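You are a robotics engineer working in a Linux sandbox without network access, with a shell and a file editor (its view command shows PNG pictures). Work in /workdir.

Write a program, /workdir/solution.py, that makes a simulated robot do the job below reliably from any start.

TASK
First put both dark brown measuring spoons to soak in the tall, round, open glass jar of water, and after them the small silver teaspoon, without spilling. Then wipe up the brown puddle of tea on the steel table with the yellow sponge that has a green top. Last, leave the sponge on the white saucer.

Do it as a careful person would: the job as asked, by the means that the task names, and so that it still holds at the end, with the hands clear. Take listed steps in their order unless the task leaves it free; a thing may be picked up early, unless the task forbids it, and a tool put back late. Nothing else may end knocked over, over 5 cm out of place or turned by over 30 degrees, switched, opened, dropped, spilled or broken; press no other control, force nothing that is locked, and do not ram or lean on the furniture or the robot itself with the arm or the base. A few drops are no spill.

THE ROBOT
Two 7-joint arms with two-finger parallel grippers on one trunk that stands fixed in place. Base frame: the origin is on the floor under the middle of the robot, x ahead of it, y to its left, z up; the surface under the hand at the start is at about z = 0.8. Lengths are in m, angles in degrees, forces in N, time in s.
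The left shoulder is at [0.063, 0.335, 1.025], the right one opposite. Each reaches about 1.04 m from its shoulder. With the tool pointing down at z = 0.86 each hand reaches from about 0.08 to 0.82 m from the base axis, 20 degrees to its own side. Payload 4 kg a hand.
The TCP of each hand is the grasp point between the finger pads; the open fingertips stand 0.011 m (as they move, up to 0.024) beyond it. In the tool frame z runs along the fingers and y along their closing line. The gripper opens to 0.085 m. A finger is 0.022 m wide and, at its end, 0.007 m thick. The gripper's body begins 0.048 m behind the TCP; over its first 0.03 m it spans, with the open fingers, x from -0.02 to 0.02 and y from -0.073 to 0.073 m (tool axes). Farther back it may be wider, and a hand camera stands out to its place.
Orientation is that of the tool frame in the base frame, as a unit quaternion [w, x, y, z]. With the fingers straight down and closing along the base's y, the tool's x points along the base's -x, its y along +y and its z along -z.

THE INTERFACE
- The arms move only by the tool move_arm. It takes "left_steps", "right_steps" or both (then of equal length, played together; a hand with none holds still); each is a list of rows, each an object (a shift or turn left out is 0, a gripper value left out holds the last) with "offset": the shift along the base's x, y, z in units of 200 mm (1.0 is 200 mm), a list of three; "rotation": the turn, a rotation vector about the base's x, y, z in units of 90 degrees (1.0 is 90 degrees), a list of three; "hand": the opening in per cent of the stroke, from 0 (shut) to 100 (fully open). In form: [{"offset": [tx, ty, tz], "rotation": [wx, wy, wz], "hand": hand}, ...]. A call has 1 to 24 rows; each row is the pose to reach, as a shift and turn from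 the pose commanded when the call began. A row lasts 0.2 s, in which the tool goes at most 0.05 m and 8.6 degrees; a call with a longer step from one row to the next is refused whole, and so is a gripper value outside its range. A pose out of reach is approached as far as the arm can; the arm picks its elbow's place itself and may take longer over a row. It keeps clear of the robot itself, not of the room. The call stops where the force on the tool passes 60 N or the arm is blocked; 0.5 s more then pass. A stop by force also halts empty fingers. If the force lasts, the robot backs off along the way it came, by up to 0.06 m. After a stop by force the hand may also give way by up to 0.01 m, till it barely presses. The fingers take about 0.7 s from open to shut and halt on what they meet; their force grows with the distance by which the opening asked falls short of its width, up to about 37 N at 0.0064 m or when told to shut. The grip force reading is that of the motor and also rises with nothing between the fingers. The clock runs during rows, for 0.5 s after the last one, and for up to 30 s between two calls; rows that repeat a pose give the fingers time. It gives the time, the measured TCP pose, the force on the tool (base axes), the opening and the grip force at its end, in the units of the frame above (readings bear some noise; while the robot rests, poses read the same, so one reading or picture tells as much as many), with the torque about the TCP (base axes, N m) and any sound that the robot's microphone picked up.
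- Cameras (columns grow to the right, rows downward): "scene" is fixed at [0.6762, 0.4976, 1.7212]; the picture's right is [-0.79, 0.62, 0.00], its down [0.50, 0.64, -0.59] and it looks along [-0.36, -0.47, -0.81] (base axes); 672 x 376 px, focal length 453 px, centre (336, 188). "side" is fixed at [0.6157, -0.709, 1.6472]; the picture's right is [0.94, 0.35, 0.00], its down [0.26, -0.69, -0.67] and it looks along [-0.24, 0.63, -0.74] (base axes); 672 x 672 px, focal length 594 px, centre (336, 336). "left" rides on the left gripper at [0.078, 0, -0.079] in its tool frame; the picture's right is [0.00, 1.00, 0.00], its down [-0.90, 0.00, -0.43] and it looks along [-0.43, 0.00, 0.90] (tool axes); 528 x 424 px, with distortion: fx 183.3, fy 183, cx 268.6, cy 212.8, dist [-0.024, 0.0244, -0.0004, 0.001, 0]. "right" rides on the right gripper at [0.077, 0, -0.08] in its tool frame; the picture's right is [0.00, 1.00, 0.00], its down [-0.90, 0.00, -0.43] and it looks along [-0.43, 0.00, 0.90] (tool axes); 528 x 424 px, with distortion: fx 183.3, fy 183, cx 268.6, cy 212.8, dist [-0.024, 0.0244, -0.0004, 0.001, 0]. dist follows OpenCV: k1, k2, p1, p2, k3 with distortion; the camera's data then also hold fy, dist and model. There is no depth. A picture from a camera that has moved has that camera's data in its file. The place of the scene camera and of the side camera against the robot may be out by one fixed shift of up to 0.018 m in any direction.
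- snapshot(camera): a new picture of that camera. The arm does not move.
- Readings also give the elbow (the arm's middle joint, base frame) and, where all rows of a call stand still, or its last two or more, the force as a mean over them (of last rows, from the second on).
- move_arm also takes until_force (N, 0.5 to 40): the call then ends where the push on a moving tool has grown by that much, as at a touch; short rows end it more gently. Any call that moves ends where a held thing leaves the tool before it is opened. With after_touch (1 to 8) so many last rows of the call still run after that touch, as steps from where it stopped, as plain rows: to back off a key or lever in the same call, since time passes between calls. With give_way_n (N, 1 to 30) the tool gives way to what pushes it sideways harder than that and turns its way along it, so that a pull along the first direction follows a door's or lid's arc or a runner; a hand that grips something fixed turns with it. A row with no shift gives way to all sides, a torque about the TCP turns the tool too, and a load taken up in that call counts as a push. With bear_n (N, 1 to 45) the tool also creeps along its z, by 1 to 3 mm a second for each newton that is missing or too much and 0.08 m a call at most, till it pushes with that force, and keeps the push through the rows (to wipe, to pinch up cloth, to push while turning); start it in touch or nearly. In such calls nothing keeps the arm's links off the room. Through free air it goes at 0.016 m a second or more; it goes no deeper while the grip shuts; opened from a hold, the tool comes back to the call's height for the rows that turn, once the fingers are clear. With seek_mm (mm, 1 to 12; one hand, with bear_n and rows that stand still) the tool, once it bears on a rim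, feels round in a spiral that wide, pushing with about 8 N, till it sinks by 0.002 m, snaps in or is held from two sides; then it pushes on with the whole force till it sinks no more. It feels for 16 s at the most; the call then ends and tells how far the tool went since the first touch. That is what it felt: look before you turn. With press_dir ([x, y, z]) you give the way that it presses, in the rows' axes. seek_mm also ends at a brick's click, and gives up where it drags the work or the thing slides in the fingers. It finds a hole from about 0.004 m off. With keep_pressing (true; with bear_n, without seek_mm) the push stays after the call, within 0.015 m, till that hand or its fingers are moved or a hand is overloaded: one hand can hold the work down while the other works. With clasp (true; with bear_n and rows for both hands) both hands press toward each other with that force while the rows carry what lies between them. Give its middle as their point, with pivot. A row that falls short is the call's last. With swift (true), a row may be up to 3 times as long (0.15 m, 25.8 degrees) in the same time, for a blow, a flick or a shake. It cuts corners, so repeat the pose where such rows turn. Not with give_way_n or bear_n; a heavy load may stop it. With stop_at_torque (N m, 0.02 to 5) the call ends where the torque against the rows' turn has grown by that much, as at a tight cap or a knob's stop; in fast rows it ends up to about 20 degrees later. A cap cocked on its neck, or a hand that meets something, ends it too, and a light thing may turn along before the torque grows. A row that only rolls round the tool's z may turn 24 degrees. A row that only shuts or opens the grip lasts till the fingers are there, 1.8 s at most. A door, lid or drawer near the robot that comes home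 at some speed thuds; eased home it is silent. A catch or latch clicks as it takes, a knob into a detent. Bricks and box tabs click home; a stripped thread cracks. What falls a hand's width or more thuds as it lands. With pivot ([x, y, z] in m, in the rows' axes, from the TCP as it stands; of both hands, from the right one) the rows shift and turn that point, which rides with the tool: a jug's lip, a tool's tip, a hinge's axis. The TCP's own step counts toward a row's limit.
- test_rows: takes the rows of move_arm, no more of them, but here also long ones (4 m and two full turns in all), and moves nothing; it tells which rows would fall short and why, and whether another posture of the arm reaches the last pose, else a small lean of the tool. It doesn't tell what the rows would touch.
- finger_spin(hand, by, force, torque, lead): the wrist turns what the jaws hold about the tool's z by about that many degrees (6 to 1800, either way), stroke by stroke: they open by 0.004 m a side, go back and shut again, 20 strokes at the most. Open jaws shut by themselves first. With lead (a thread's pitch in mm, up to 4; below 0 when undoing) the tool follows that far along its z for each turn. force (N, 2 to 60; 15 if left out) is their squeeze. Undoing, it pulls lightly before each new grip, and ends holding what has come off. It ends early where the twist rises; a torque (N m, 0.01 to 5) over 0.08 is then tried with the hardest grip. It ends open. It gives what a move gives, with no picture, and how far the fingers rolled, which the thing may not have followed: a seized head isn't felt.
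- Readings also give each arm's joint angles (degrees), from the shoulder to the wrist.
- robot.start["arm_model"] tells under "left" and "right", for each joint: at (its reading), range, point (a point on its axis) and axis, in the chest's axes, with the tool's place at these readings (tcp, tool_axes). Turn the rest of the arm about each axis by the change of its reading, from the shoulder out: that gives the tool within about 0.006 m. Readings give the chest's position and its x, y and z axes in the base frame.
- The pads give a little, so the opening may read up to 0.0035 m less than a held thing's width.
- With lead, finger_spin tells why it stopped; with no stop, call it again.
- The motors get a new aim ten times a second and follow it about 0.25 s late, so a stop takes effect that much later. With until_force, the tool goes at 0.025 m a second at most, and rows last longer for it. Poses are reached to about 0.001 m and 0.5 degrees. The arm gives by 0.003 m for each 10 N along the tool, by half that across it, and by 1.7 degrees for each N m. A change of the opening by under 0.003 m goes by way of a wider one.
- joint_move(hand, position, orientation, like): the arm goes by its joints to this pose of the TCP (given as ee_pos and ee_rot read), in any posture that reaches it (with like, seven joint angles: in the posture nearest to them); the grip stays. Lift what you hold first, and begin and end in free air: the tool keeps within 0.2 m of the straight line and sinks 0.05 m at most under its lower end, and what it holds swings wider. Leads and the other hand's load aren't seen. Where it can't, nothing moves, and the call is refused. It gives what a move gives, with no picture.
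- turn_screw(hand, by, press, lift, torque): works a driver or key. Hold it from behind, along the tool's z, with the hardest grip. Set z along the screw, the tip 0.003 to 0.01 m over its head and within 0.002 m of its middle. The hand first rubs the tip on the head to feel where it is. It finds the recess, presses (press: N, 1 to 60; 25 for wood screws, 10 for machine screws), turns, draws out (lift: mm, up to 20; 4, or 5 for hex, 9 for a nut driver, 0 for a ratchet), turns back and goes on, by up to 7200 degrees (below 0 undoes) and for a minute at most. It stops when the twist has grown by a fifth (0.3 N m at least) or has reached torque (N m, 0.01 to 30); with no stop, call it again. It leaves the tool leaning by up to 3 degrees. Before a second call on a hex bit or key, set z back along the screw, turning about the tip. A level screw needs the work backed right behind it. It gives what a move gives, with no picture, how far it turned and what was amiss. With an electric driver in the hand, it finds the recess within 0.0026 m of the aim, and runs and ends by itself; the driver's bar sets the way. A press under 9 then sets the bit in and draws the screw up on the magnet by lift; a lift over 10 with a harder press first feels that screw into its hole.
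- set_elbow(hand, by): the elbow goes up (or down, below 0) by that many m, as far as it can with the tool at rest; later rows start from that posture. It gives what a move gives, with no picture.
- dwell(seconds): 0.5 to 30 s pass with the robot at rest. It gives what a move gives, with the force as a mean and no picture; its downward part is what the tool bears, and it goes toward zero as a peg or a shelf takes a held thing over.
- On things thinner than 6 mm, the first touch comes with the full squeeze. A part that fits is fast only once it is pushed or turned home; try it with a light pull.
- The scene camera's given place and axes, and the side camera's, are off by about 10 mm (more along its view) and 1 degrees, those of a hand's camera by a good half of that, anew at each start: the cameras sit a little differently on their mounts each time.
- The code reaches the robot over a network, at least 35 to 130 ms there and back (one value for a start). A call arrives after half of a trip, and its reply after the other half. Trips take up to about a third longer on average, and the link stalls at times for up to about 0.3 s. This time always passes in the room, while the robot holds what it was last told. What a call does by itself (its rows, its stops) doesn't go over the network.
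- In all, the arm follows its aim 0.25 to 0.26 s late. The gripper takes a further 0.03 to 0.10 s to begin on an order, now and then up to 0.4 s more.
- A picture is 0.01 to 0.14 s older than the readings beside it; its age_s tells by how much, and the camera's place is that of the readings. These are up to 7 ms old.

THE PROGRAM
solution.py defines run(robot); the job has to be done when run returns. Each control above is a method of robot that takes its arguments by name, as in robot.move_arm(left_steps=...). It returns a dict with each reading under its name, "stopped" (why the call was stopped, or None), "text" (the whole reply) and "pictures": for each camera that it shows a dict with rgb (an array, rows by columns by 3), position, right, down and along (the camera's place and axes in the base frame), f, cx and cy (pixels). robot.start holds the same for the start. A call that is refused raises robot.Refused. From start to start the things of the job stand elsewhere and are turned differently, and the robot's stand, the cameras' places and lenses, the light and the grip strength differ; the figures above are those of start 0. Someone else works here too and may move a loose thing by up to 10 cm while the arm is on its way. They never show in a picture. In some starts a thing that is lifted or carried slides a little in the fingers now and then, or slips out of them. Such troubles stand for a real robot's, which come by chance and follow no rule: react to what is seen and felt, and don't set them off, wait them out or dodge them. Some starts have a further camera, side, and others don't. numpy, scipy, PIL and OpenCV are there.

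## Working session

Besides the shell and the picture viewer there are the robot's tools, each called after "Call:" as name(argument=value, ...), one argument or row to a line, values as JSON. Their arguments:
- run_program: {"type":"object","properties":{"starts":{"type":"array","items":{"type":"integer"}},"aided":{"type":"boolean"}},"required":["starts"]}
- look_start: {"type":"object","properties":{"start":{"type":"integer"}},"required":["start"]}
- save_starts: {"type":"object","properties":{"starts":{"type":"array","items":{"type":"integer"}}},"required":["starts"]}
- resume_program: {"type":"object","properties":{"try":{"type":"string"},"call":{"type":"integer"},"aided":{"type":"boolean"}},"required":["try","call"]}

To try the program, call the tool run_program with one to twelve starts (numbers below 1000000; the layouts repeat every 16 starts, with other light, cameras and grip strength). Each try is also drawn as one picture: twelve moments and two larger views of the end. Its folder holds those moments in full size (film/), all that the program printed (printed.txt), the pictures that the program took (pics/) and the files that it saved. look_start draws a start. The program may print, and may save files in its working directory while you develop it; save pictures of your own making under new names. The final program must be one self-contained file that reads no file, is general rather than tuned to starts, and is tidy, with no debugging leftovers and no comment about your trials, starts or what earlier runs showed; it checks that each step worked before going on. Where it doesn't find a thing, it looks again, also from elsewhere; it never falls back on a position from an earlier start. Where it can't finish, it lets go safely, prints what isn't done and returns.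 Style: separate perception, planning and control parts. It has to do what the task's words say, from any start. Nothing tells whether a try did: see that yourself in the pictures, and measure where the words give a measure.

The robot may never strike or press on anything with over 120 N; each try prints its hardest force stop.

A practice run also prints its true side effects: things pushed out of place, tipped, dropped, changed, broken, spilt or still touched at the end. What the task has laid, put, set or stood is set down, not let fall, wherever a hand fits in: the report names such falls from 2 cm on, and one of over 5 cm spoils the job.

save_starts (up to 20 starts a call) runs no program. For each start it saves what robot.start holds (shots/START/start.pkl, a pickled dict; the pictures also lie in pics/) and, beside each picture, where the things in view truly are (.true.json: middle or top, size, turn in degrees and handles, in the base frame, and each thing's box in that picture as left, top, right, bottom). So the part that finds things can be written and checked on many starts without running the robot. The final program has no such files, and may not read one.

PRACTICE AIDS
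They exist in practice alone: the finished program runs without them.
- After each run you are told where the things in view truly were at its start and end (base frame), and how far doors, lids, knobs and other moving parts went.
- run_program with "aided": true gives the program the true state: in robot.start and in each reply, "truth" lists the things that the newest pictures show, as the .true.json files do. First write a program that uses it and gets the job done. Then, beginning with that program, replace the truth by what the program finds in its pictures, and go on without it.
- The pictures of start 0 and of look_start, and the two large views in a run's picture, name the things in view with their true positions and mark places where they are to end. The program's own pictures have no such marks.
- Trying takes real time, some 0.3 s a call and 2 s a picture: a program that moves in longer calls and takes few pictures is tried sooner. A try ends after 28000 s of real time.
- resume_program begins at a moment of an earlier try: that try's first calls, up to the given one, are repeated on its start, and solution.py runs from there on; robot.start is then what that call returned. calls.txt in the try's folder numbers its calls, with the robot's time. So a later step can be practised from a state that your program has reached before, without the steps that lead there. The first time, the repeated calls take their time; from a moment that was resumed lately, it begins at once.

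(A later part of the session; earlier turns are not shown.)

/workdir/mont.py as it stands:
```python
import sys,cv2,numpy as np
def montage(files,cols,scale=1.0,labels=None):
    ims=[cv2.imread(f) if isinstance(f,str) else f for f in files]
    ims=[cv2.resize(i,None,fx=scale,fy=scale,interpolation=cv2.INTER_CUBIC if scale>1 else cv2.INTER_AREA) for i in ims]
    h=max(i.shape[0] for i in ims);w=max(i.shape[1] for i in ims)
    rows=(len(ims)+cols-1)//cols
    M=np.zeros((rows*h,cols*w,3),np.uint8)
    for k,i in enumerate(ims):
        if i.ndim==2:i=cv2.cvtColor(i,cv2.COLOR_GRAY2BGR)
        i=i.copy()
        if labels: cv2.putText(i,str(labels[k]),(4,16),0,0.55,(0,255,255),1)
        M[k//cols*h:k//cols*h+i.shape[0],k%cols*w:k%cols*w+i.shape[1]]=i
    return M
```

View /workdir/v/left0.png

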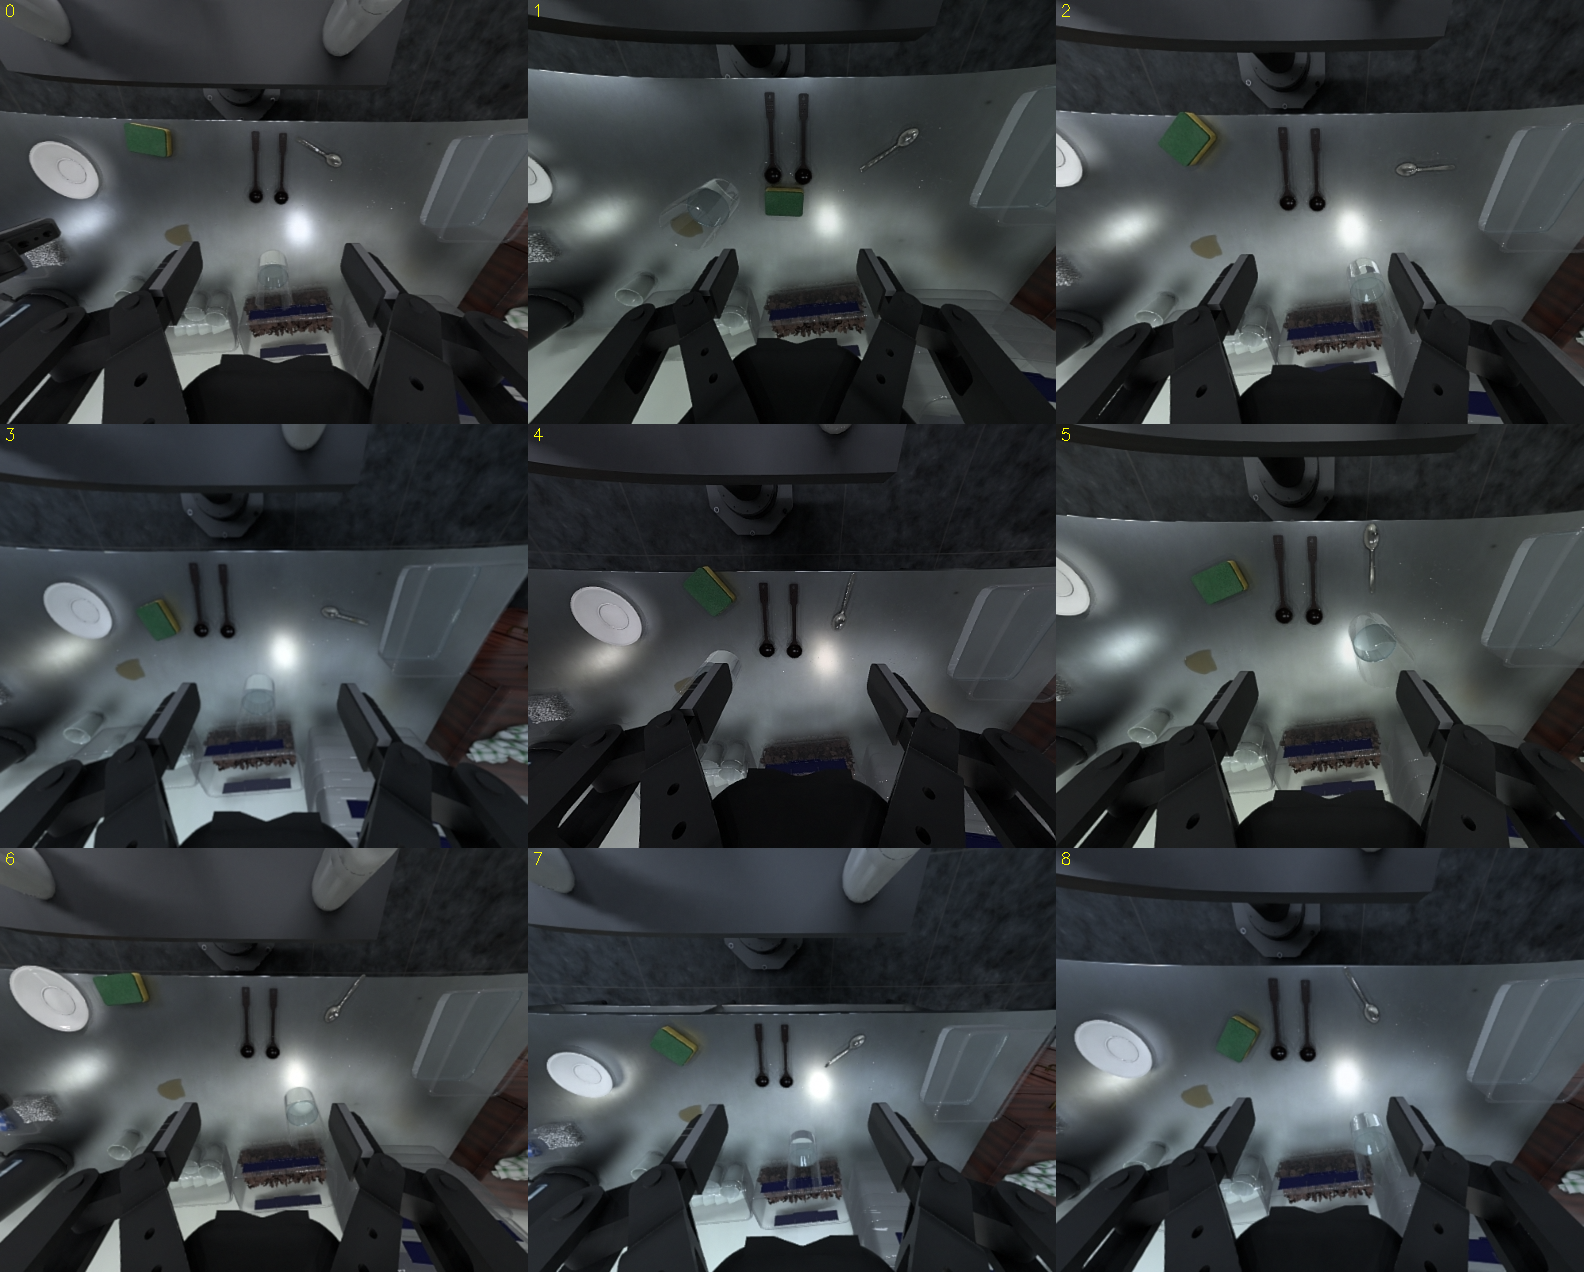

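View /workdir/v/a.png

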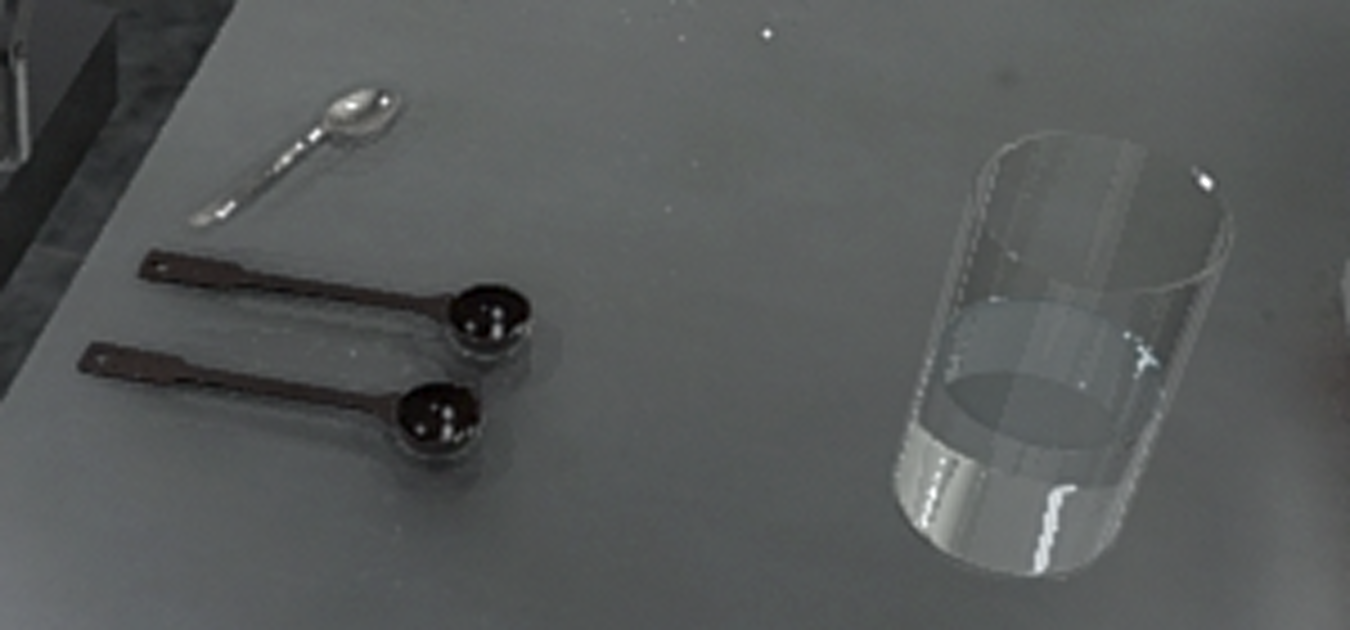

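```bash
cd /workdir; cat > base.py <<'E'
import numpy as np, pickle, time
from scipy.spatial.transform import Rotation as Rot
def pose(r,h):
    q=r[h+'_ee_rot']; return np.array(r[h+'_ee_pos'],float), Rot.from_quat([q[1],q[2],q[3],q[0]]).as_matrix()
DOWN=np.diag([-1.,1,-1])
def Rz(a): return Rot.from_euler('z',a,degrees=True).as_matrix()
def Ry(a): return Rot.from_euler('y',a,degrees=True).as_matrix()
def Rx(a): return Rot.from_euler('x',a,degrees=True).as_matrix()
class Bot:
    def __init__(s,robot):
        s.r=robot; s.last=robot.start; s.n=0; s.log=[]
    def go(s,h,p=None,R=None,hand=None,step=0.04,dstep=8,**kw):
        p0,R0=pose(s.last,h)
        p=p0 if p is None else np.array(p,float); R=R0 if R is None else R
        rv=Rot.from_matrix(R@R0.T).as_rotvec(); d=p-p0
        n=max(1,int(np.ceil(max(np.linalg.norm(d)/step,np.degrees(np.linalg.norm(rv))/dstep))))
        k=0
        while k<n:
            m=min(24,n-k)
            rows=[dict(offset=list(d*(i+1)/n/0.2),rotation=list(rv*(i+1)/n/(np.pi/2))) for i in range(m)]
            if hand is not None:
                for r in rows:r['hand']=hand
            s.last=s.r.move_arm(**{h+'_steps':rows},**kw); k+=m
            if s.last['stopped']: print('STOP',s.last['stopped']);break
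        p1,R1=pose(s.last,h)
        print(h,'err',np.round(p1-p,4),round(np.degrees(Rot.from_matrix(R1@R.T).magnitude()),2),s.last[h+'_joint angles'],s.last[h+'_force'],s.last[h+'_opening'],s.last['time'])
        return s.last
    def grip(s,h,v):
        s.last=s.r.move_arm(**{h+'_steps':[dict(hand=v)]})
        print('grip',v,s.last[h+'_opening'],s.last[h+'_grasp_force'],s.last['time'])
    def snap(s,c,tag=''):
        r=s.r.snapshot(camera=c)
        s.log.append(dict(cam=c,tag=tag,pic=r['pictures'][c],read={k:v for k,v in s.last.items() if k not in('pictures','text')}))
        return r
    def save(s,f='log.pkl'):
        pickle.dump(s.log,open(f,'wb'))
E
cat base.py > solution.py; cat >> solution.py <<'E'
def run(robot):
    b=Bot(robot)
    r=b.go('left',[0.45,0.12,1.05],DOWN)
    print(r.keys(), r['text'], r.get('pictures',{}).keys())
    r=b.snap('left'); print(r.keys(), r['text'])
    # right camera looks along +y at the left hand
    b.go('right',[0.45,-0.2,1.15],DOWN)
    b.go('right',[0.45,-0.12,1.16],Rx(65)@Rz(90)@DOWN)
    b.snap('right');b.snap('side');b.snap('scene')
    b.grip('left',0)
    b.snap('right');b.snap('left')
    b.go('left',None,Rz(90)@DOWN)
    b.snap('right');b.snap('side');b.snap('scene')
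    b.grip('left',25)
    b.snap('right')
    b.grip('left',100)
    b.snap('right')
    b.save()
E
```

```text
(no output)
```

Call:
run_program(
  starts=[0],
)

```text
start 0: the program ran to its end; ended at 16 s after 18 calls; force stops 0; side effects: none; picture: runs/002_start0/film.png
truly, at the start (base frame, m): measuring spoon middle [0.372, 0.199, 0.803], turned 0.0 degrees; glass storage jar middle [0.686, 0.18, 0.882], turned -151.0 degrees; measuring spoon middle [0.369, 0.128, 0.803], turned 0.0 degrees; teaspoon middle [0.321, 0.294, 0.807], turned 62.0 degrees; sponge middle [0.298, -0.138, 0.816]; saucer middle [0.382, -0.373, 0.81], turned -66.0 degrees
truly, at the end (base frame, m): measuring spoon middle [0.372, 0.199, 0.803], turned 0.0 degrees; glass storage jar middle [0.686, 0.18, 0.882], turned -151.0 degrees; measuring spoon middle [0.369, 0.128, 0.803], turned 0.0 degrees; teaspoon middle [0.321, 0.294, 0.807], turned 62.0 degrees; sponge middle [0.298, -0.138, 0.816]; saucer middle [0.382, -0.373, 0.81], turned -66.0 degrees; front handle of the herb box middle [0.815, 0.229, 0.897], turned to 0.0 degrees (shut 0.0, open 95.0)
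truly, parts that move: front handle of the herb box turns from 0 (shut) to 95 (open) degrees: 0 at the start, 0 to 0 on the way, 0 at the end
left err [ 0.0003 -0.0006  0.0002] 0.26 [27.7, 19.0, -0.7, 82.7, 0.2, 78.6, 151.6] [0.5, 0.1, -1.7] 0.0852 1.9
dict_keys(['stopped', 'text', 'time', 'left_ee_pos', 'left_ee_rot', 'left_force', 'left_wrist_torque', 'left_opening', 'left_grasp_force', 'left_joint angles', 'left_elbow', 'right_ee_pos', 'right_ee_rot', 'right_force', 'right_wrist_torque', 'right_opening', 'right_grasp_force', 'right_joint angles', 'right_elbow', "left joints allow a turn about the tool's z of", 'chest position', 'chest axes', 'pictures']) time: 1.9
left_ee_pos: [0.4503, 0.1194, 1.0502]
left_ee_rot: [-0.002, 0.0, 1.0, 0.001]
left_force: [0.5, 0.1, -1.7]
left_wrist_torque: [-0.01, 0.01, -0.01]
left_opening: 0.0852
left_grasp_force: 0.2
left_joint angles: [27.7, 19.0, -0.7, 82.7, 0.2, 78.6, 151.6]
left_elbow: [0.1817, 0.2704, 1.4201]
right_ee_pos: [0.3624, -0.1004, 1.1551]
right_ee_rot: [0.0, 0.0, 1.0, 0.0]
right_force: [0.1, 0.1, -0.6]
right_wrist_torque: [-0.02, 0.02, 0.01]
right_opening: 0.0852
right_grasp_force: 0.1
right_joint angles: [36.7, 9.1, -0.4, 76.5, 0.1, 94.4, 142.9]
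right_elbow: [0.1163, -0.295, 1.4401]
left joints allow a turn about the tool's z of: [30.0, -360.0]
chest position: [-0.0002, -0.0001, 1.0247]
chest axes: [[1.0, 0.0, 0.0], [0.0, 1.0, 0.0], [0.0, 0.0, 1.0]] dict_keys([])
dict_keys(['stopped', 'text', 'taken', 'pictures']) taken
right err [0.0004 0.0015 0.0003] 0.26 [22.2, 13.6, 5.4, 71.7, -1.4, 94.9, 162.9] [0.3, 0.3, -0.6] 0.0852 3.3
right err [-0.0003 -0.0026 -0.0013] 1.16 [-10.8, 96.5, -175.3, 101.1, 79.2, 109.8, 175.5] [-0.8, 0.8, -0.2] 0.0852 8.3
grip 0 0.0002 29.9 10.2
left err [-0.0001  0.0002 -0.0004] 0.36 [38.8, 18.9, 15.3, 83.1, -5.2, 78.9, 66.9] [-0.5, -1.1, 0.3] 0.0002 13.3
grip 25 0.0207 0.1 14.5
grip 100 0.0846 0.0 15.9
```

```bash
cd /workdir; ls -R runs/002_start0; cat runs/002_start0/calls.txt | cut -c1-200; cat > showlog.py <<'E'
import sys,pickle
from mont import *
def load(d): return pickle.load(open(d+'/log.pkl','rb'))
def bgr(e,g=0.7):
    a=e['pic']['rgb'][...,::-1]
    return np.clip(255*(a/255.)**g,0,255).astype(np.uint8)
if __name__=='__main__':
    L=load(sys.argv[1]); idx=[int(x) for x in sys.argv[4:]] or range(len(L))
    cv2.imwrite('v/a.png',montage([bgr(L[i]) for i in idx],int(sys.argv[2]),float(sys.argv[3]),[f"{i} {L[i]['cam']} {L[i]['tag']}" for i in idx]))
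E
python3 showlog.py runs/002_start0 3 1 1 4 5 6 9 10
```

```text
runs/002_start0:
calls.txt
film
film.png
log.pkl
pics
printed.txt
solution.py

runs/002_start0/film:
00_0s.png
01_0s.png
02_8s.png
03_8s.png
04_8s.png
05_9s.png
06_9s.png
07_14s.png
08_14s.png
09_14s.png
10_16s.png
11_16s.png

runs/002_start0/pics:
000_left.json
000_left.png
000_right.json
000_right.png
000_scene.json
000_scene.png
000_side.json
000_side.png
002_left.json
002_left.png
006_right.json
006_right.png
007_side.json
007_side.png
008_scene.json
008_scene.png
010_right.json
010_right.png
011_left.json
011_left.png
013_right.json
013_right.png
014_side.json
014_side.png
015_scene.json
015_scene.png
017_right.json
017_right.png
019_right.json
019_right.png
1 1.9 s move_arm
2 1.9 s snapshot
3 3.3 s move_arm
4 8.3 s move_arm
5 8.4 s snapshot
6 8.4 s snapshot
7 8.6 s snapshot
8 10.2 s move_arm
9 10.2 s snapshot
10 10.3 s snapshot
11 13.3 s move_arm
12 13.3 s snapshot
13 13.4 s snapshot
14 13.5 s snapshot
15 14.5 s move_arm
16 14.6 s snapshot
17 15.9 s move_arm
18 16.0 s snapshot
```

View /workdir/v/a.png

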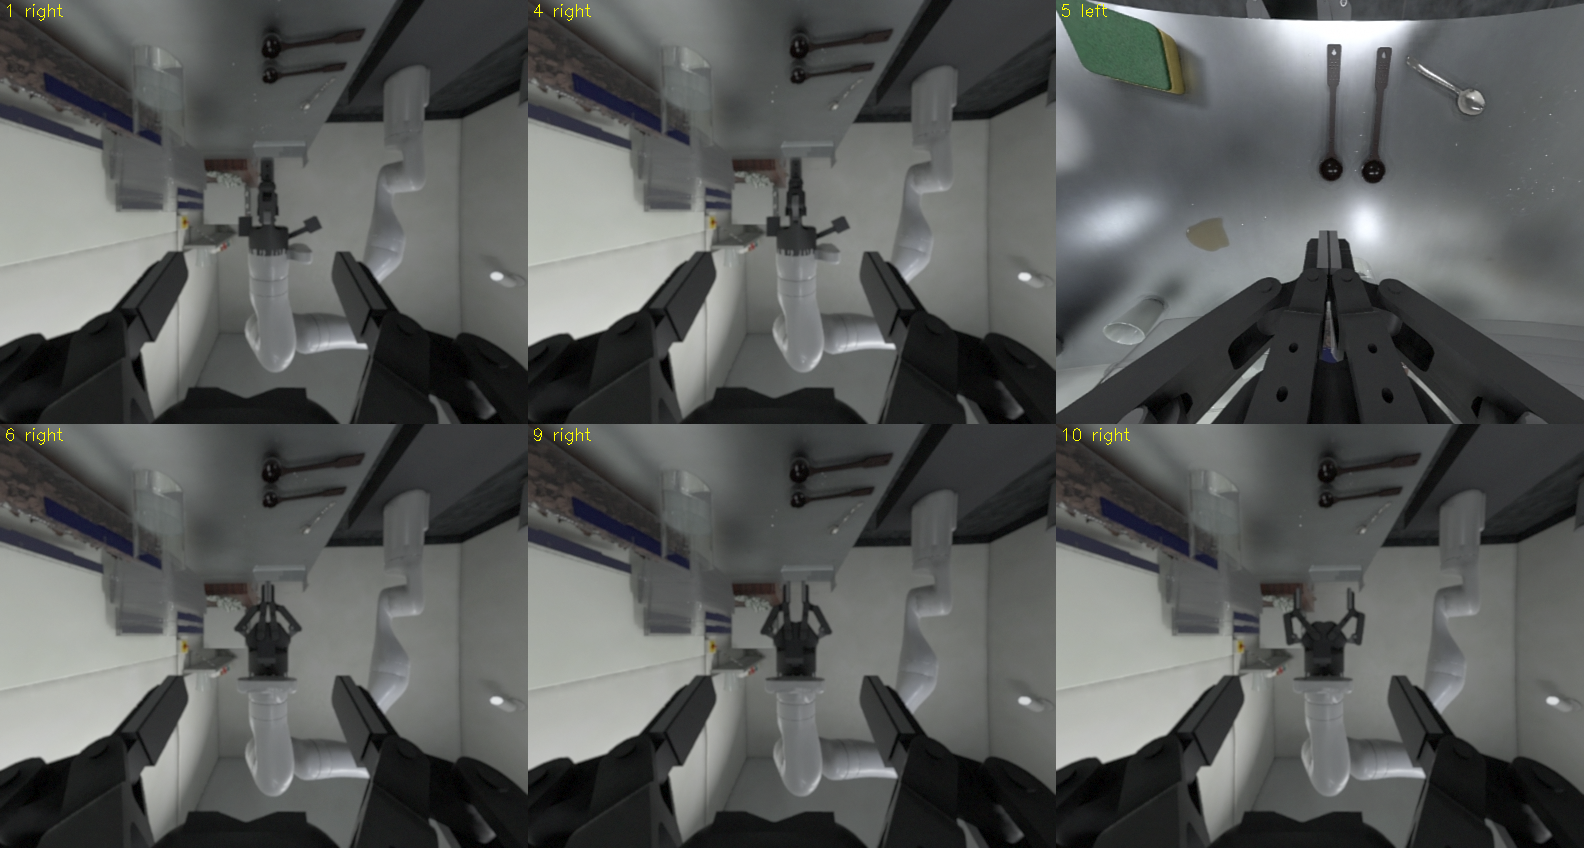

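```bash
cd /workdir; cat > geo.py <<'E'
import numpy as np,cv2
from base import *
def proj(pic,P):
    P=np.asarray(P,float)-pic['position']
    z=P@pic['along']; x=P@pic['right']/z; y=P@pic['down']/z
    if 'dist' in pic:
        k1,k2,p1,p2,k3=pic['dist']; r2=x*x+y*y; g=1+r2*(k1+r2*(k2+r2*k3))
        x,y=x*g+2*p1*x*y+p2*(r2+2*x*x), y*g+p1*(r2+2*y*y)+2*p2*x*y
    return np.stack([pic['f']*x+pic['cx'],pic.get('fy',pic['f'])*y+pic['cy']],-1)
def plane(pic,o,u,v,ur,vr,res,g=0.6,grid=0.02):
    a=np.arange(ur[0],ur[1],res);b=np.arange(vr[0],vr[1],res)
    A,B=np.meshgrid(a,b); P=o+A[...,None]*u+B[...,None]*v
    q=proj(pic,P).astype(np.float32)
    im=cv2.remap(pic['rgb'][...,::-1].copy(),q[...,0],q[...,1],cv2.INTER_CUBIC)
    im=np.clip(255*(im/255.)**g,0,255).astype(np.uint8)
    if grid:
        ov=im.copy()
        for t in np.arange(np.ceil(ur[0]/grid)*grid,ur[1],grid):
            c=int(round((t-ur[0])/res)); cv2.line(ov,(c,0),(c,im.shape[0]),(0,0,255) if abs(t)<1e-6 else (0,255,255),1); cv2.putText(im,f'{t*100:.0f}',(c+1,im.shape[0]-4),0,0.35,(0,255,0),1);cv2.putText(ov,f'{t*100:.0f}',(c+1,im.shape[0]-4),0,0.35,(0,255,0),1)
        for t in np.arange(np.ceil(vr[0]/grid)*grid,vr[1],grid):
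            c=int(round((t-vr[0])/res)); cv2.line(ov,(0,c),(im.shape[1],c),(0,0,255) if abs(t)<1e-6 else (0,255,255),1); cv2.putText(im,f'{t*100:.0f}',(1,c-2),0,0.35,(0,255,0),1);cv2.putText(ov,f'{t*100:.0f}',(1,c-2),0,0.35,(0,255,0),1)
        im=cv2.addWeighted(im,0.75,ov,0.25,0)
    return im
E
python3 -c "
from geo import *
from showlog import *
L=load('runs/002_start0')
ims=[]
for i,ax in ((4,0),(6,1),(9,1),(7,0)):
    p,R=pose(L[i]['read'],'left')
    ims.append(plane(L[i]['pic'],p,R[:,ax],R[:,2],(-0.11,0.12),(-0.26,0.05),0.0005))
cv2.imwrite('v/a.png',montage(ims,4))
"
```

```text
(no output)
```

View /workdir/v/a.png

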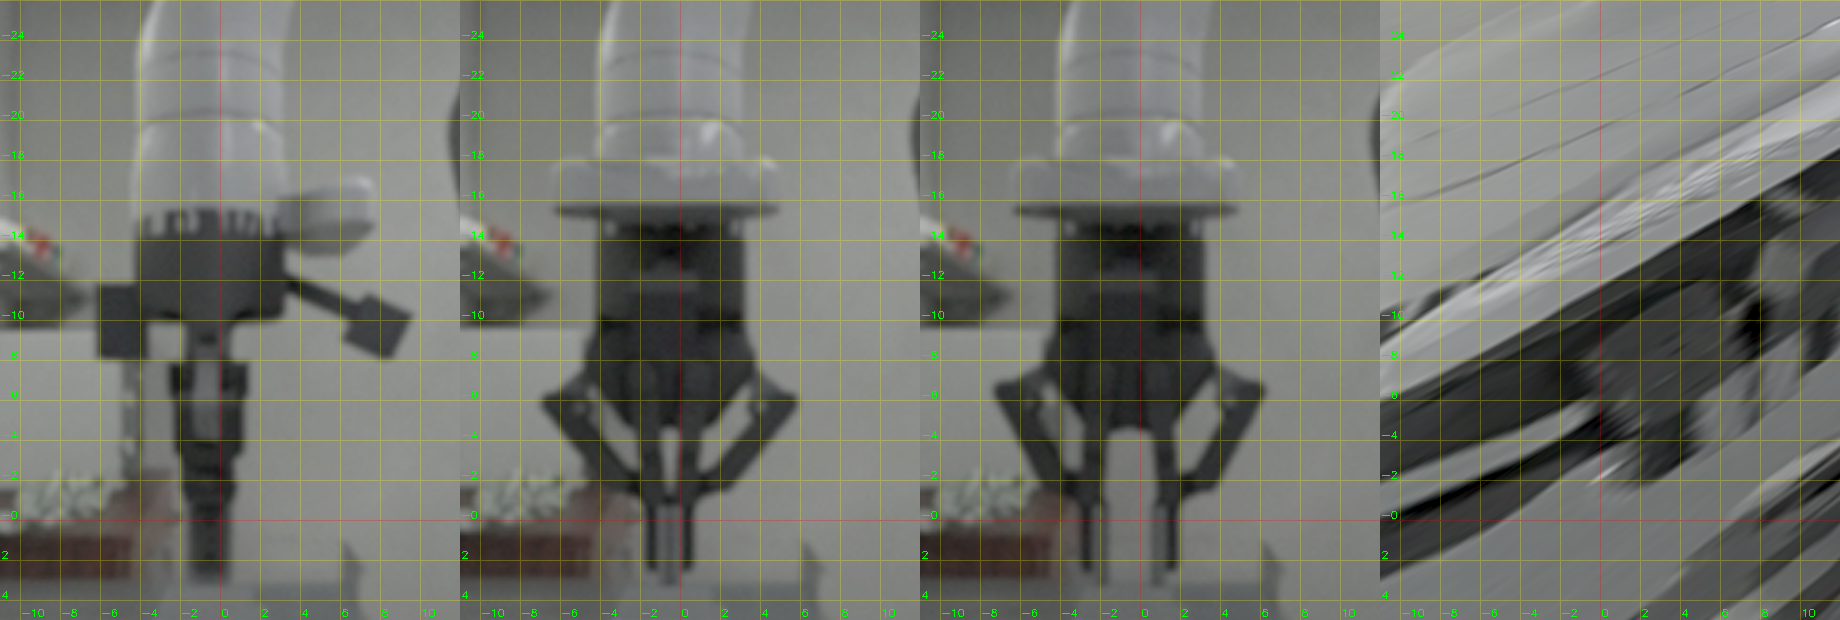

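```bash
cd /workdir; cat >> base.py <<'E'
def unit(v): v=np.asarray(v,float); return v/np.linalg.norm(v)
def frame(z,x):
    z=unit(z); x=unit(np.asarray(x)-np.dot(x,z)*z); return np.stack([x,np.cross(z,x),z],1)
def tilted(az,tilt,cam_up=True):
    "tool points toward azimuth az, tilt from vertical; camera on upper side or lower"
    a=np.radians(az);t=np.radians(tilt); h=np.array([np.cos(a),np.sin(a),0])
    z=h*np.sin(t)+np.array([0,0,-np.cos(t)]); x=h*np.cos(t)+np.array([0,0,np.sin(t)])
    return frame(z,x if cam_up else -x)
def truth(b,c='side'):
    r=b.snap(c); T=r['truth']; T=T['things'] if isinstance(T,dict) else T
    b.log[-1]['truth']=T
    return T
def show(T,name):
    for t in T:
        if name in t['name']: print('   T',{k:v for k,v in t.items() if k!='box'})
def quat(R):
    q=Rot.from_matrix(R).as_quat(); return [float(q[3]),float(q[0]),float(q[1]),float(q[2])]
E
cat base.py > solution.py; cat >> solution.py <<'E'
def run(robot):
    b=Bot(robot)
    print(robot.start['truth'])
    b.go('left',[0.38,0.25,0.92],DOWN); b.snap('left')
    b.go('left',[0.36,0.30,0.87],Rz(62)@DOWN); b.snap('left')
    # low side view of the teaspoon and spoons
    b.go('left',[0.36,0.25,0.95],Rz(120)@DOWN)
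    b.go('left',[0.37,0.27,0.84],tilted(152,25,False)@np.eye(3)); b.snap('left')
    b.go('left',[0.37,0.27,0.95],Rz(120)@DOWN)
    b.go('left',[0.37,0.27,0.95],Rz(90)@DOWN)
    b.go('left',[0.37,0.08,0.84],tilted(90,25,False)); b.snap('left')
    b.go('left',[0.37,0.10,0.95],Rz(90)@DOWN)
    R=Rz(180)@DOWN
    b.go('left',[0.372-0.095+0.018,0.199,0.90],R); b.snap('left')
    b.grip('left',40)
    b.go('left',[0.372-0.095+0.018,0.199,0.835],R); b.snap('left')
    r=b.go('left',[0.372-0.095+0.018,0.199,0.815],R,step=0.002,until_force=3); print(r['text'])
    p,_=pose(b.last,'left')
    b.go('left',p+[0,0,0.0015],R)
    b.grip('left',0); print(b.last['text']); b.snap('left')
    b.go('left',p+[0,0,0.1],R); b.snap('left'); show(truth(b),'spoon')
    b.go('left',[0.42,0.2,1.15],Rz(100)@DOWN)
    b.go('left',[0.5,0.2,1.17],Rz(30)@DOWN)
    Ri=tilted(10,90,False)
    a=np.array([np.cos(np.radians(10)),np.sin(np.radians(10)),0])
    J=np.array([0.686,0.18,0])
    b.go('left',J-a*0.024+[0,0,1.17],Ri); b.snap('left'); show(truth(b),'spoon')
    b.go('left',J-a*0.024+[0,0,1.06],Ri); b.snap('left')
    Ri=tilted(10,78,False)
    b.go('left',J+a*0.0+[0,0,1.01],Ri); b.snap('left');show(truth(b),'spoon')
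    r=b.go('left',J+a*0.0+[0,0,0.965],Ri,step=0.003,until_force=3);print(r['text']); b.snap('left');show(truth(b),'spoon')
    b.grip('left',35); b.snap('left');show(truth(b),'spoon')
    p,_=pose(b.last,'left')
    b.go('left',p+[0,0,0.1],Ri); b.snap('left');show(truth(b),'spoon')
    b.save()
E
```

```text
(no output)
```

Call:
run_program(
  starts=[0],
  aided=true,
)

```text
start 0: the program ran to its end; ended at 46 s after 43 calls; force stops 0; side effects: none; picture: runs/003_start0/film.png
truly, at the start (base frame, m): measuring spoon middle [0.372, 0.199, 0.803], turned 0.0 degrees; glass storage jar middle [0.686, 0.18, 0.882], turned -151.0 degrees; measuring spoon middle [0.369, 0.128, 0.803], turned 0.0 degrees; teaspoon middle [0.321, 0.294, 0.807], turned 62.0 degrees; sponge middle [0.298, -0.138, 0.816]; saucer middle [0.382, -0.373, 0.81], turned -66.0 degrees
truly, at the end (base frame, m): measuring spoon middle [0.7, 0.184, 0.888], turned -165.0 degrees; glass storage jar middle [0.686, 0.18, 0.882], turned -151.0 degrees; measuring spoon middle [0.369, 0.128, 0.803], turned 0.0 degrees; teaspoon middle [0.41, 0.309, 0.807], turned 59.0 degrees; sponge middle [0.298, -0.138, 0.816]; saucer middle [0.382, -0.373, 0.81], turned -66.0 degrees; front handle of the herb box middle [0.815, 0.229, 0.897], turned to 0.0 degrees (shut 0.0, open 95.0); herb box middle [0.924, 0.246, 0.863], turned -81.0 degrees; tea cup middle [0.862, -0.014, 0.862], turned -90.0 degrees; tea cup middle [0.862, -0.014, 0.838], turned -90.0 degrees; tea cup middle [0.869, -0.094, 0.838], turned -81.0 degrees; tea cup middle [0.959, -0.012, 0.835], turned -84.0 degrees; tea cup middle [0.964, -0.059, 0.837], turned -84.0 degrees
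truly, parts that move: front handle of the herb box turns from 0 (shut) to 95 (open) degrees: 0 at the start, 0 to 0 on the way, 0 at the end
98 42.9
time: 42.9
left_ee_pos: [0.6861, 0.1793, 0.9721]
left_ee_rot: [0.628, -0.07, 0.773, 0.055]
left_force: [0.0, -0.1, 1.0]
left_wrist_torque: [-0.02, 0.04, 0.0]
left_opening: 0.0198
left_grasp_force: 36.6
left_joint angles: [47.9, 44.4, 22.8, 119.2, 135.4, 53.9, 1.3]
left_elbow: [0.2603, 0.1149, 1.3234]
right_ee_pos: [0.3625, -0.1005, 1.155]
right_ee_rot: [0.0, 0.0, 1.0, 0.0]
right_force: [-0.6, -0.3, 0.8]
right_wrist_torque: [-0.01, -0.03, 0.01]
right_opening: 0.0852
right_grasp_force: 0.1
right_joint angles: [36.6, 9.1, -0.5, 76.5, 0.1, 94.4, 142.9]
right_elbow: [0.1172, -0.2963, 1.4407]
left joints allow a turn about the tool's z of: [240.0, -270.0]
chest position: [-0.0002, -0.0001, 1.0247]
chest axes: [[1.0, 0.0, 0.0], [0.0, 1.0, 0.0], [0.0, 0.0, 1.0]]
stopped in row 16 (left hand): the force on the tool changed by as much as was asked; the commanded pose now lies on the row's line, as far along as the tool got
   T {'name': 'measuring spoon', 'centre': [0.702, 0.182, 0.903], 'size': [0.19, 0.039, 0.022], 'yaw': -170.0, 'tilt': 78, 'foot_top_z': [0.808, 0.998]}
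   T {'name': 'measuring spoon', 'centre': [0.369, 0.128, 0.803], 'size': [0.19, 0.039, 0.022], 'yaw': 0.0, 'tilt': 6, 'foot_top_z': [0.782, 0.824]}
   T {'name': 'teaspoon', 'centre': [0.41, 0.309, 0.807], 'size': [0.14, 0.029, 0.014], 'yaw': 59.0, 'tilt': 0, 'foot_top_z': [0.8, 0.814], 'handles': [[0.4, 0.292, 0.807]]}
grip 35 0.0304 0.1 44.0
   T {'name': 'measuring spoon', 'centre': [0.71, 0.186, 0.891], 'size': [0.19, 0.039, 0.022], 'yaw': -167.0, 'tilt': 69, 'foot_top_z': [0.799, 0.984]}
   T {'name': 'measuring spoon', 'centre': [0.369, 0.128, 0.803], 'size': [0.19, 0.039, 0.022], 'yaw': 0.0, 'tilt': 6, 'foot_top_z': [0.782, 0.824]}
   T {'name': 'teaspoon', 'centre': [0.41, 0.309, 0.807], 'size': [0.14, 0.029, 0.014], 'yaw': 59.0, 'tilt': 0, 'foot_top_z': [0.8, 0.814], 'handles': [[0.4, 0.292, 0.807]]}
left err [-0.0008  0.001   0.0005] 0.31 [50.8, 30.1, 26.3, 116.5, 128.5, 43.3, 18.2] [-0.4, -0.4, -0.5] 0.0304 45.5
   T {'name': 'measuring spoon', 'centre': [0.7, 0.184, 0.888], 'size': [0.19, 0.039, 0.022], 'yaw': -165.0, 'tilt': 63, 'foot_top_z': [0.798, 0.977]}
   T {'name': 'measuring spoon', 'centre': [0.369, 0.128, 0.803], 'size': [0.19, 0.039, 0.022], 'yaw': 0.0, 'tilt': 6, 'foot_top_z': [0.782, 0.824]}
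   T {'name': 'teaspoon', 'centre': [0.41, 0.309, 0.807], 'size': [0.14, 0.029, 0.014], 'yaw': 59.0, 'tilt': 0, 'foot_top_z': [0.8, 0.814], 'handles': [[0.4, 0.292, 0.807]]}
```

```bash
cd /workdir; grep -v -E "^(right_|chest|left_(elbow|joint|ee_rot))" runs/003_start0/printed.txt | cut -c1-260 | head -80; python3 showlog.py runs/003_start0 3 1 0 1 2 3 4 5 6 7 9 11 12 18
```

```text
[{'name': 'measuring spoon', 'centre': [0.372, 0.199, 0.803], 'size': [0.19, 0.039, 0.022], 'yaw': 0.0, 'tilt': 6, 'foot_top_z': [0.782, 0.824]}, {'name': 'glass storage jar', 'centre': [0.686, 0.18, 0.882], 'size': [0.1, 0.1, 0.164], 'yaw': -151.0, 'tilt': 0,
left err [-0.001   0.0005  0.0011] 0.11 [17.8, 12.4, 4.8, 118.4, -1.4, 49.4, 167.8] [0.1, -0.6, -0.7] 0.0852 2.6
left err [ 0.0002 -0.0001 -0.0017] 0.34 [21.0, 16.0, 19.0, 127.9, -8.5, 37.5, 121.9] [-0.2, -0.4, 0.7] 0.0852 4.9
left err [ 0.0003 -0.0017  0.0005] 0.54 [39.1, 7.3, 26.6, 118.8, -3.5, 54.4, 49.7] [-0.7, -0.7, 0.1] 0.0852 7.2
left err [-0.0006  0.0016 -0.0011] 0.3 [37.5, 38.7, 32.6, 106.7, -12.1, 64.0, 28.6] [-0.1, 0.3, -1.0] 0.0852 9.0
left err [0.0008 0.0008 0.0021] 0.23 [36.2, 8.3, 29.2, 117.5, -4.8, 55.5, 55.4] [-1.2, 0.6, -0.2] 0.0852 10.9
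left err [-0.0002 -0.0006 -0.0011] 0.51 [32.4, 8.2, 24.3, 118.0, -4.0, 54.6, 84.4] [0.2, -0.2, 0.6] 0.0852 12.2
left err [0.0017 0.0376 0.0218] 4.97 [59.6, 33.6, 20.9, 103.8, 4.1, 57.9, 46.5] [0.0, 1.1, 0.1] 0.0852 14.6
left err [-0.0001 -0.0013 -0.0005] 0.36 [51.1, 16.8, 18.4, 106.4, -6.0, 57.5, 59.7] [-0.1, 0.2, 0.9] 0.0852 15.8
left err [-0.0002  0.0004  0.0002] 0.28 [61.6, 8.0, 37.0, 131.0, -7.2, 42.5, -19.5] [0.5, -0.4, -0.3] 0.0852 18.8
grip 40 0.0335 0.0 21.0
left err [-0.0025 -0.0001  0.    ] 0.43 [53.3, 18.8, 30.3, 136.7, -20.1, 28.7, -6.3] [0.6, -0.3, 0.0] 0.0335 22.1
STOP stopped in row 8 (left hand): the force on the tool changed by as much as was asked; the commanded pose now lies on the row's line, as far along as the tool got
left err [0.0002 0.0006 0.0082] 0.28 [51.2, 21.0, 28.3, 137.2, -22.6, 26.0, -4.2] [-1.4, -0.7, -0.7] 0.0335 24.4
time: 24.4
left_ee_pos: [0.2952, 0.1996, 0.8232]
left_force: [-1.4, -0.7, -0.7]
left_wrist_torque: [-0.02, -0.03, 0.0]
left_opening: 0.0335
left_grasp_force: 0.1
left joints allow a turn about the tool's z of: [290.0, -230.0]
stopped in row 8 (left hand): the force on the tool changed by as much as was asked; the commanded pose now lies on the row's line, as far along as the tool got
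left err [-0.0001  0.0002 -0.0001] 0.43 [51.2, 20.5, 28.3, 137.5, -22.6, 25.7, -4.1] [-1.0, 0.0, -0.3] 0.0335 25.2
grip 0 0.0203 36.8 26.3
time: 26.3
left_ee_pos: [0.295, 0.1999, 0.8247]
left_force: [-0.1, 0.3, -0.2]
left_mean force: [-0.03, -0.01, 0.06]
left_wrist_torque: [0.01, 0.01, -0.03]
left_opening: 0.0203
left_grasp_force: 36.8
left joints allow a turn about the tool's z of: [290.0, -230.0]
left err [ 0.0006  0.0007 -0.0005] 0.5 [61.9, 5.2, 36.5, 128.1, -4.2, 48.2, -22.4] [-0.4, -1.1, 0.3] 0.0203 27.6
   T {'name': 'measuring spoon', 'centre': [0.373, 0.199, 0.9], 'size': [0.19, 0.039, 0.022], 'yaw': -1.0, 'tilt': 6, 'foot_top_z': [0.88, 0.921]}
   T {'name': 'measuring spoon', 'centre': [0.369, 0.128, 0.803], 'size': [0.19, 0.039, 0.022], 'yaw': 0.0, 'tilt': 6, 'foot_top_z': [0.782, 0.824]}
   T {'name': 'teaspoon', 'centre': [0.41, 0.309, 0.807], 'size': [0.14, 0.029, 0.014], 'yaw': 59.0, 'tilt': 0, 'foot_top_z': [0.8, 0.814], 'handles': [[0.4, 0.292, 0.807]]}
left err [-0.0013 -0.0016  0.003 ] 0.12 [49.8, 10.1, 37.9, 77.4, -6.3, 94.6, 67.2] [0.4, -0.5, -0.4] 0.0203 30.4
left err [ 0.0009 -0.0001 -0.0026] 0.29 [32.2, 21.8, 27.8, 58.7, -10.2, 101.8, 141.5] [-0.1, 0.6, -0.2] 0.0203 32.7
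left err [-0.0004  0.0009 -0.0002] 0.35 [57.3, 24.4, 29.8, 118.7, 129.2, 53.8, 21.1] [-0.2, -0.2, -0.9] 0.0203 36.4
   T {'name': 'measuring spoon', 'centre': [0.693, 0.183, 1.094], 'size': [0.19, 0.039, 0.022], 'yaw': 59.0, 'tilt': 90, 'foot_top_z': [1.0, 1.189]}
   T {'name': 'measuring spoon', 'centre': [0.369, 0.128, 0.803], 'size': [0.19, 0.039, 0.022], 'yaw': 0.0, 'tilt': 6, 'foot_top_z': [0.782, 0.824]}
   T {'name': 'teaspoon', 'centre': [0.41, 0.309, 0.807], 'size': [0.14, 0.029, 0.014], 'yaw': 59.0, 'tilt': 0, 'foot_top_z': [0.8, 0.814], 'handles': [[0.4, 0.292, 0.807]]}
left err [ 0.0002  0.0014 -0.0009] 0.13 [53.4, 40.0, 26.1, 123.5, 133.9, 64.7, 2.1] [-0.7, -0.2, 0.0] 0.0198 37.9
left err [ 0.     -0.0009  0.0003] 0.23 [48.9, 38.9, 24.1, 118.6, 133.6, 50.0, 6.9] [-0.7, -0.3, -0.5] 0.0198 38.9
   T {'name': 'measuring spoon', 'centre': [0.701, 0.182, 0.941], 'size': [0.19, 0.039, 0.022], 'yaw': -170.0, 'tilt': 78, 'foot_top_z': [0.846, 1.036]}
   T {'name': 'measuring spoon', 'centre': [0.369, 0.128, 0.803], 'size': [0.19, 0.039, 0.022], 'yaw': 0.0, 'tilt': 6, 'foot_top_z': [0.782, 0.824]}
   T {'name': 'teaspoon', 'centre': [0.41, 0.309, 0.807], 'size': [0.14, 0.029, 0.014], 'yaw': 59.0, 'tilt': 0, 'foot_top_z': [0.8, 0.814], 'handles': [[0.4, 0.292, 0.807]]}
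STOP stopped in row 16 (left hand): the force on the tool changed by as much as was asked; the commanded pose now lies on the row's line, as far along as the tool got
left err [ 0.0001 -0.0007  0.0071] 0.32 [47.9, 44.4, 22.8, 119.2, 135.4, 53.9, 1.3] [0.0, -0.1, 1.0] 0.0198 42.9
time: 42.9
left_ee_pos: [0.6861, 0.1793, 0.9721]
left_force: [0.0, -0.1, 1.0]
left_wrist_torque: [-0.02, 0.04, 0.0]
left_opening: 0.0198
left_grasp_force: 36.6
left joints allow a turn about the tool's z of: [240.0, -270.0]
stopped in row 16 (left hand): the force on the tool changed by as much as was asked; the commanded pose now lies on the row's line, as far along as the tool got
   T {'name': 'measuring spoon', 'centre': [0.702, 0.182, 0.903], 'size': [0.19, 0.039, 0.022], 'yaw': -170.0, 'tilt': 78, 'foot_top_z': [0.808, 0.998]}
   T {'name': 'measuring spoon', 'centre': [0.369, 0.128, 0.803], 'size': [0.19, 0.039, 0.022], 'yaw': 0.0, 'tilt': 6, 'foot_top_z': [0.782, 0.824]}
   T {'name': 'teaspoon', 'centre': [0.41, 0.309, 0.807], 'size': [0.14, 0.029, 0.014], 'yaw': 59.0, 'tilt': 0, 'foot_top_z': [0.8, 0.814], 'handles': [[0.4, 0.292, 0.807]]}
grip 35 0.0304 0.1 44.0
   T {'name': 'measuring spoon', 'centre': [0.71, 0.186, 0.891], 'size': [0.19, 0.039, 0.022], 'yaw': -167.0, 'tilt': 69, 'foot_top_z': [0.799, 0.984]}
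   T {'name': 'measuring spoon', 'centre': [0.369, 0.128, 0.803], 'size': [0.19, 0.039, 0.022], 'yaw': 0.0, 'tilt': 6, 'foot_top_z': [0.782, 0.824]}
   T {'name': 'teaspoon', 'centre': [0.41, 0.309, 0.807], 'size': [0.14, 0.029, 0.014], 'yaw': 59.0, 'tilt': 0, 'foot_top_z': [0.8, 0.814], 'handles': [[0.4, 0.292, 0.807]]}
left err [-0.0008  0.001   0.0005] 0.31 [50.8, 30.1, 26.3, 116.5, 128.5, 43.3, 18.2] [-0.4, -0.4, -0.5] 0.0304 45.5
   T {'name': 'measuring spoon', 'centre': [0.7, 0.184, 0.888], 'size': [0.19, 0.039, 0.022], 'yaw': -165.0, 'tilt': 63, 'foot_top_z': [0.798, 0.977]}
   T {'name': 'measuring spoon', 'centre': [0.369, 0.128, 0.803], 'size': [0.19, 0.039, 0.022], 'yaw': 0.0, 'tilt': 6, 'foot_top_z': [0.782, 0.824]}
   T {'name': 'teaspoon', 'centre': [0.41, 0.309, 0.807], 'size': [0.14, 0.029, 0.014], 'yaw': 59.0, 'tilt': 0, 'foot_top_z': [0.8, 0.814], 'handles': [[0.4, 0.292, 0.807]]}
```

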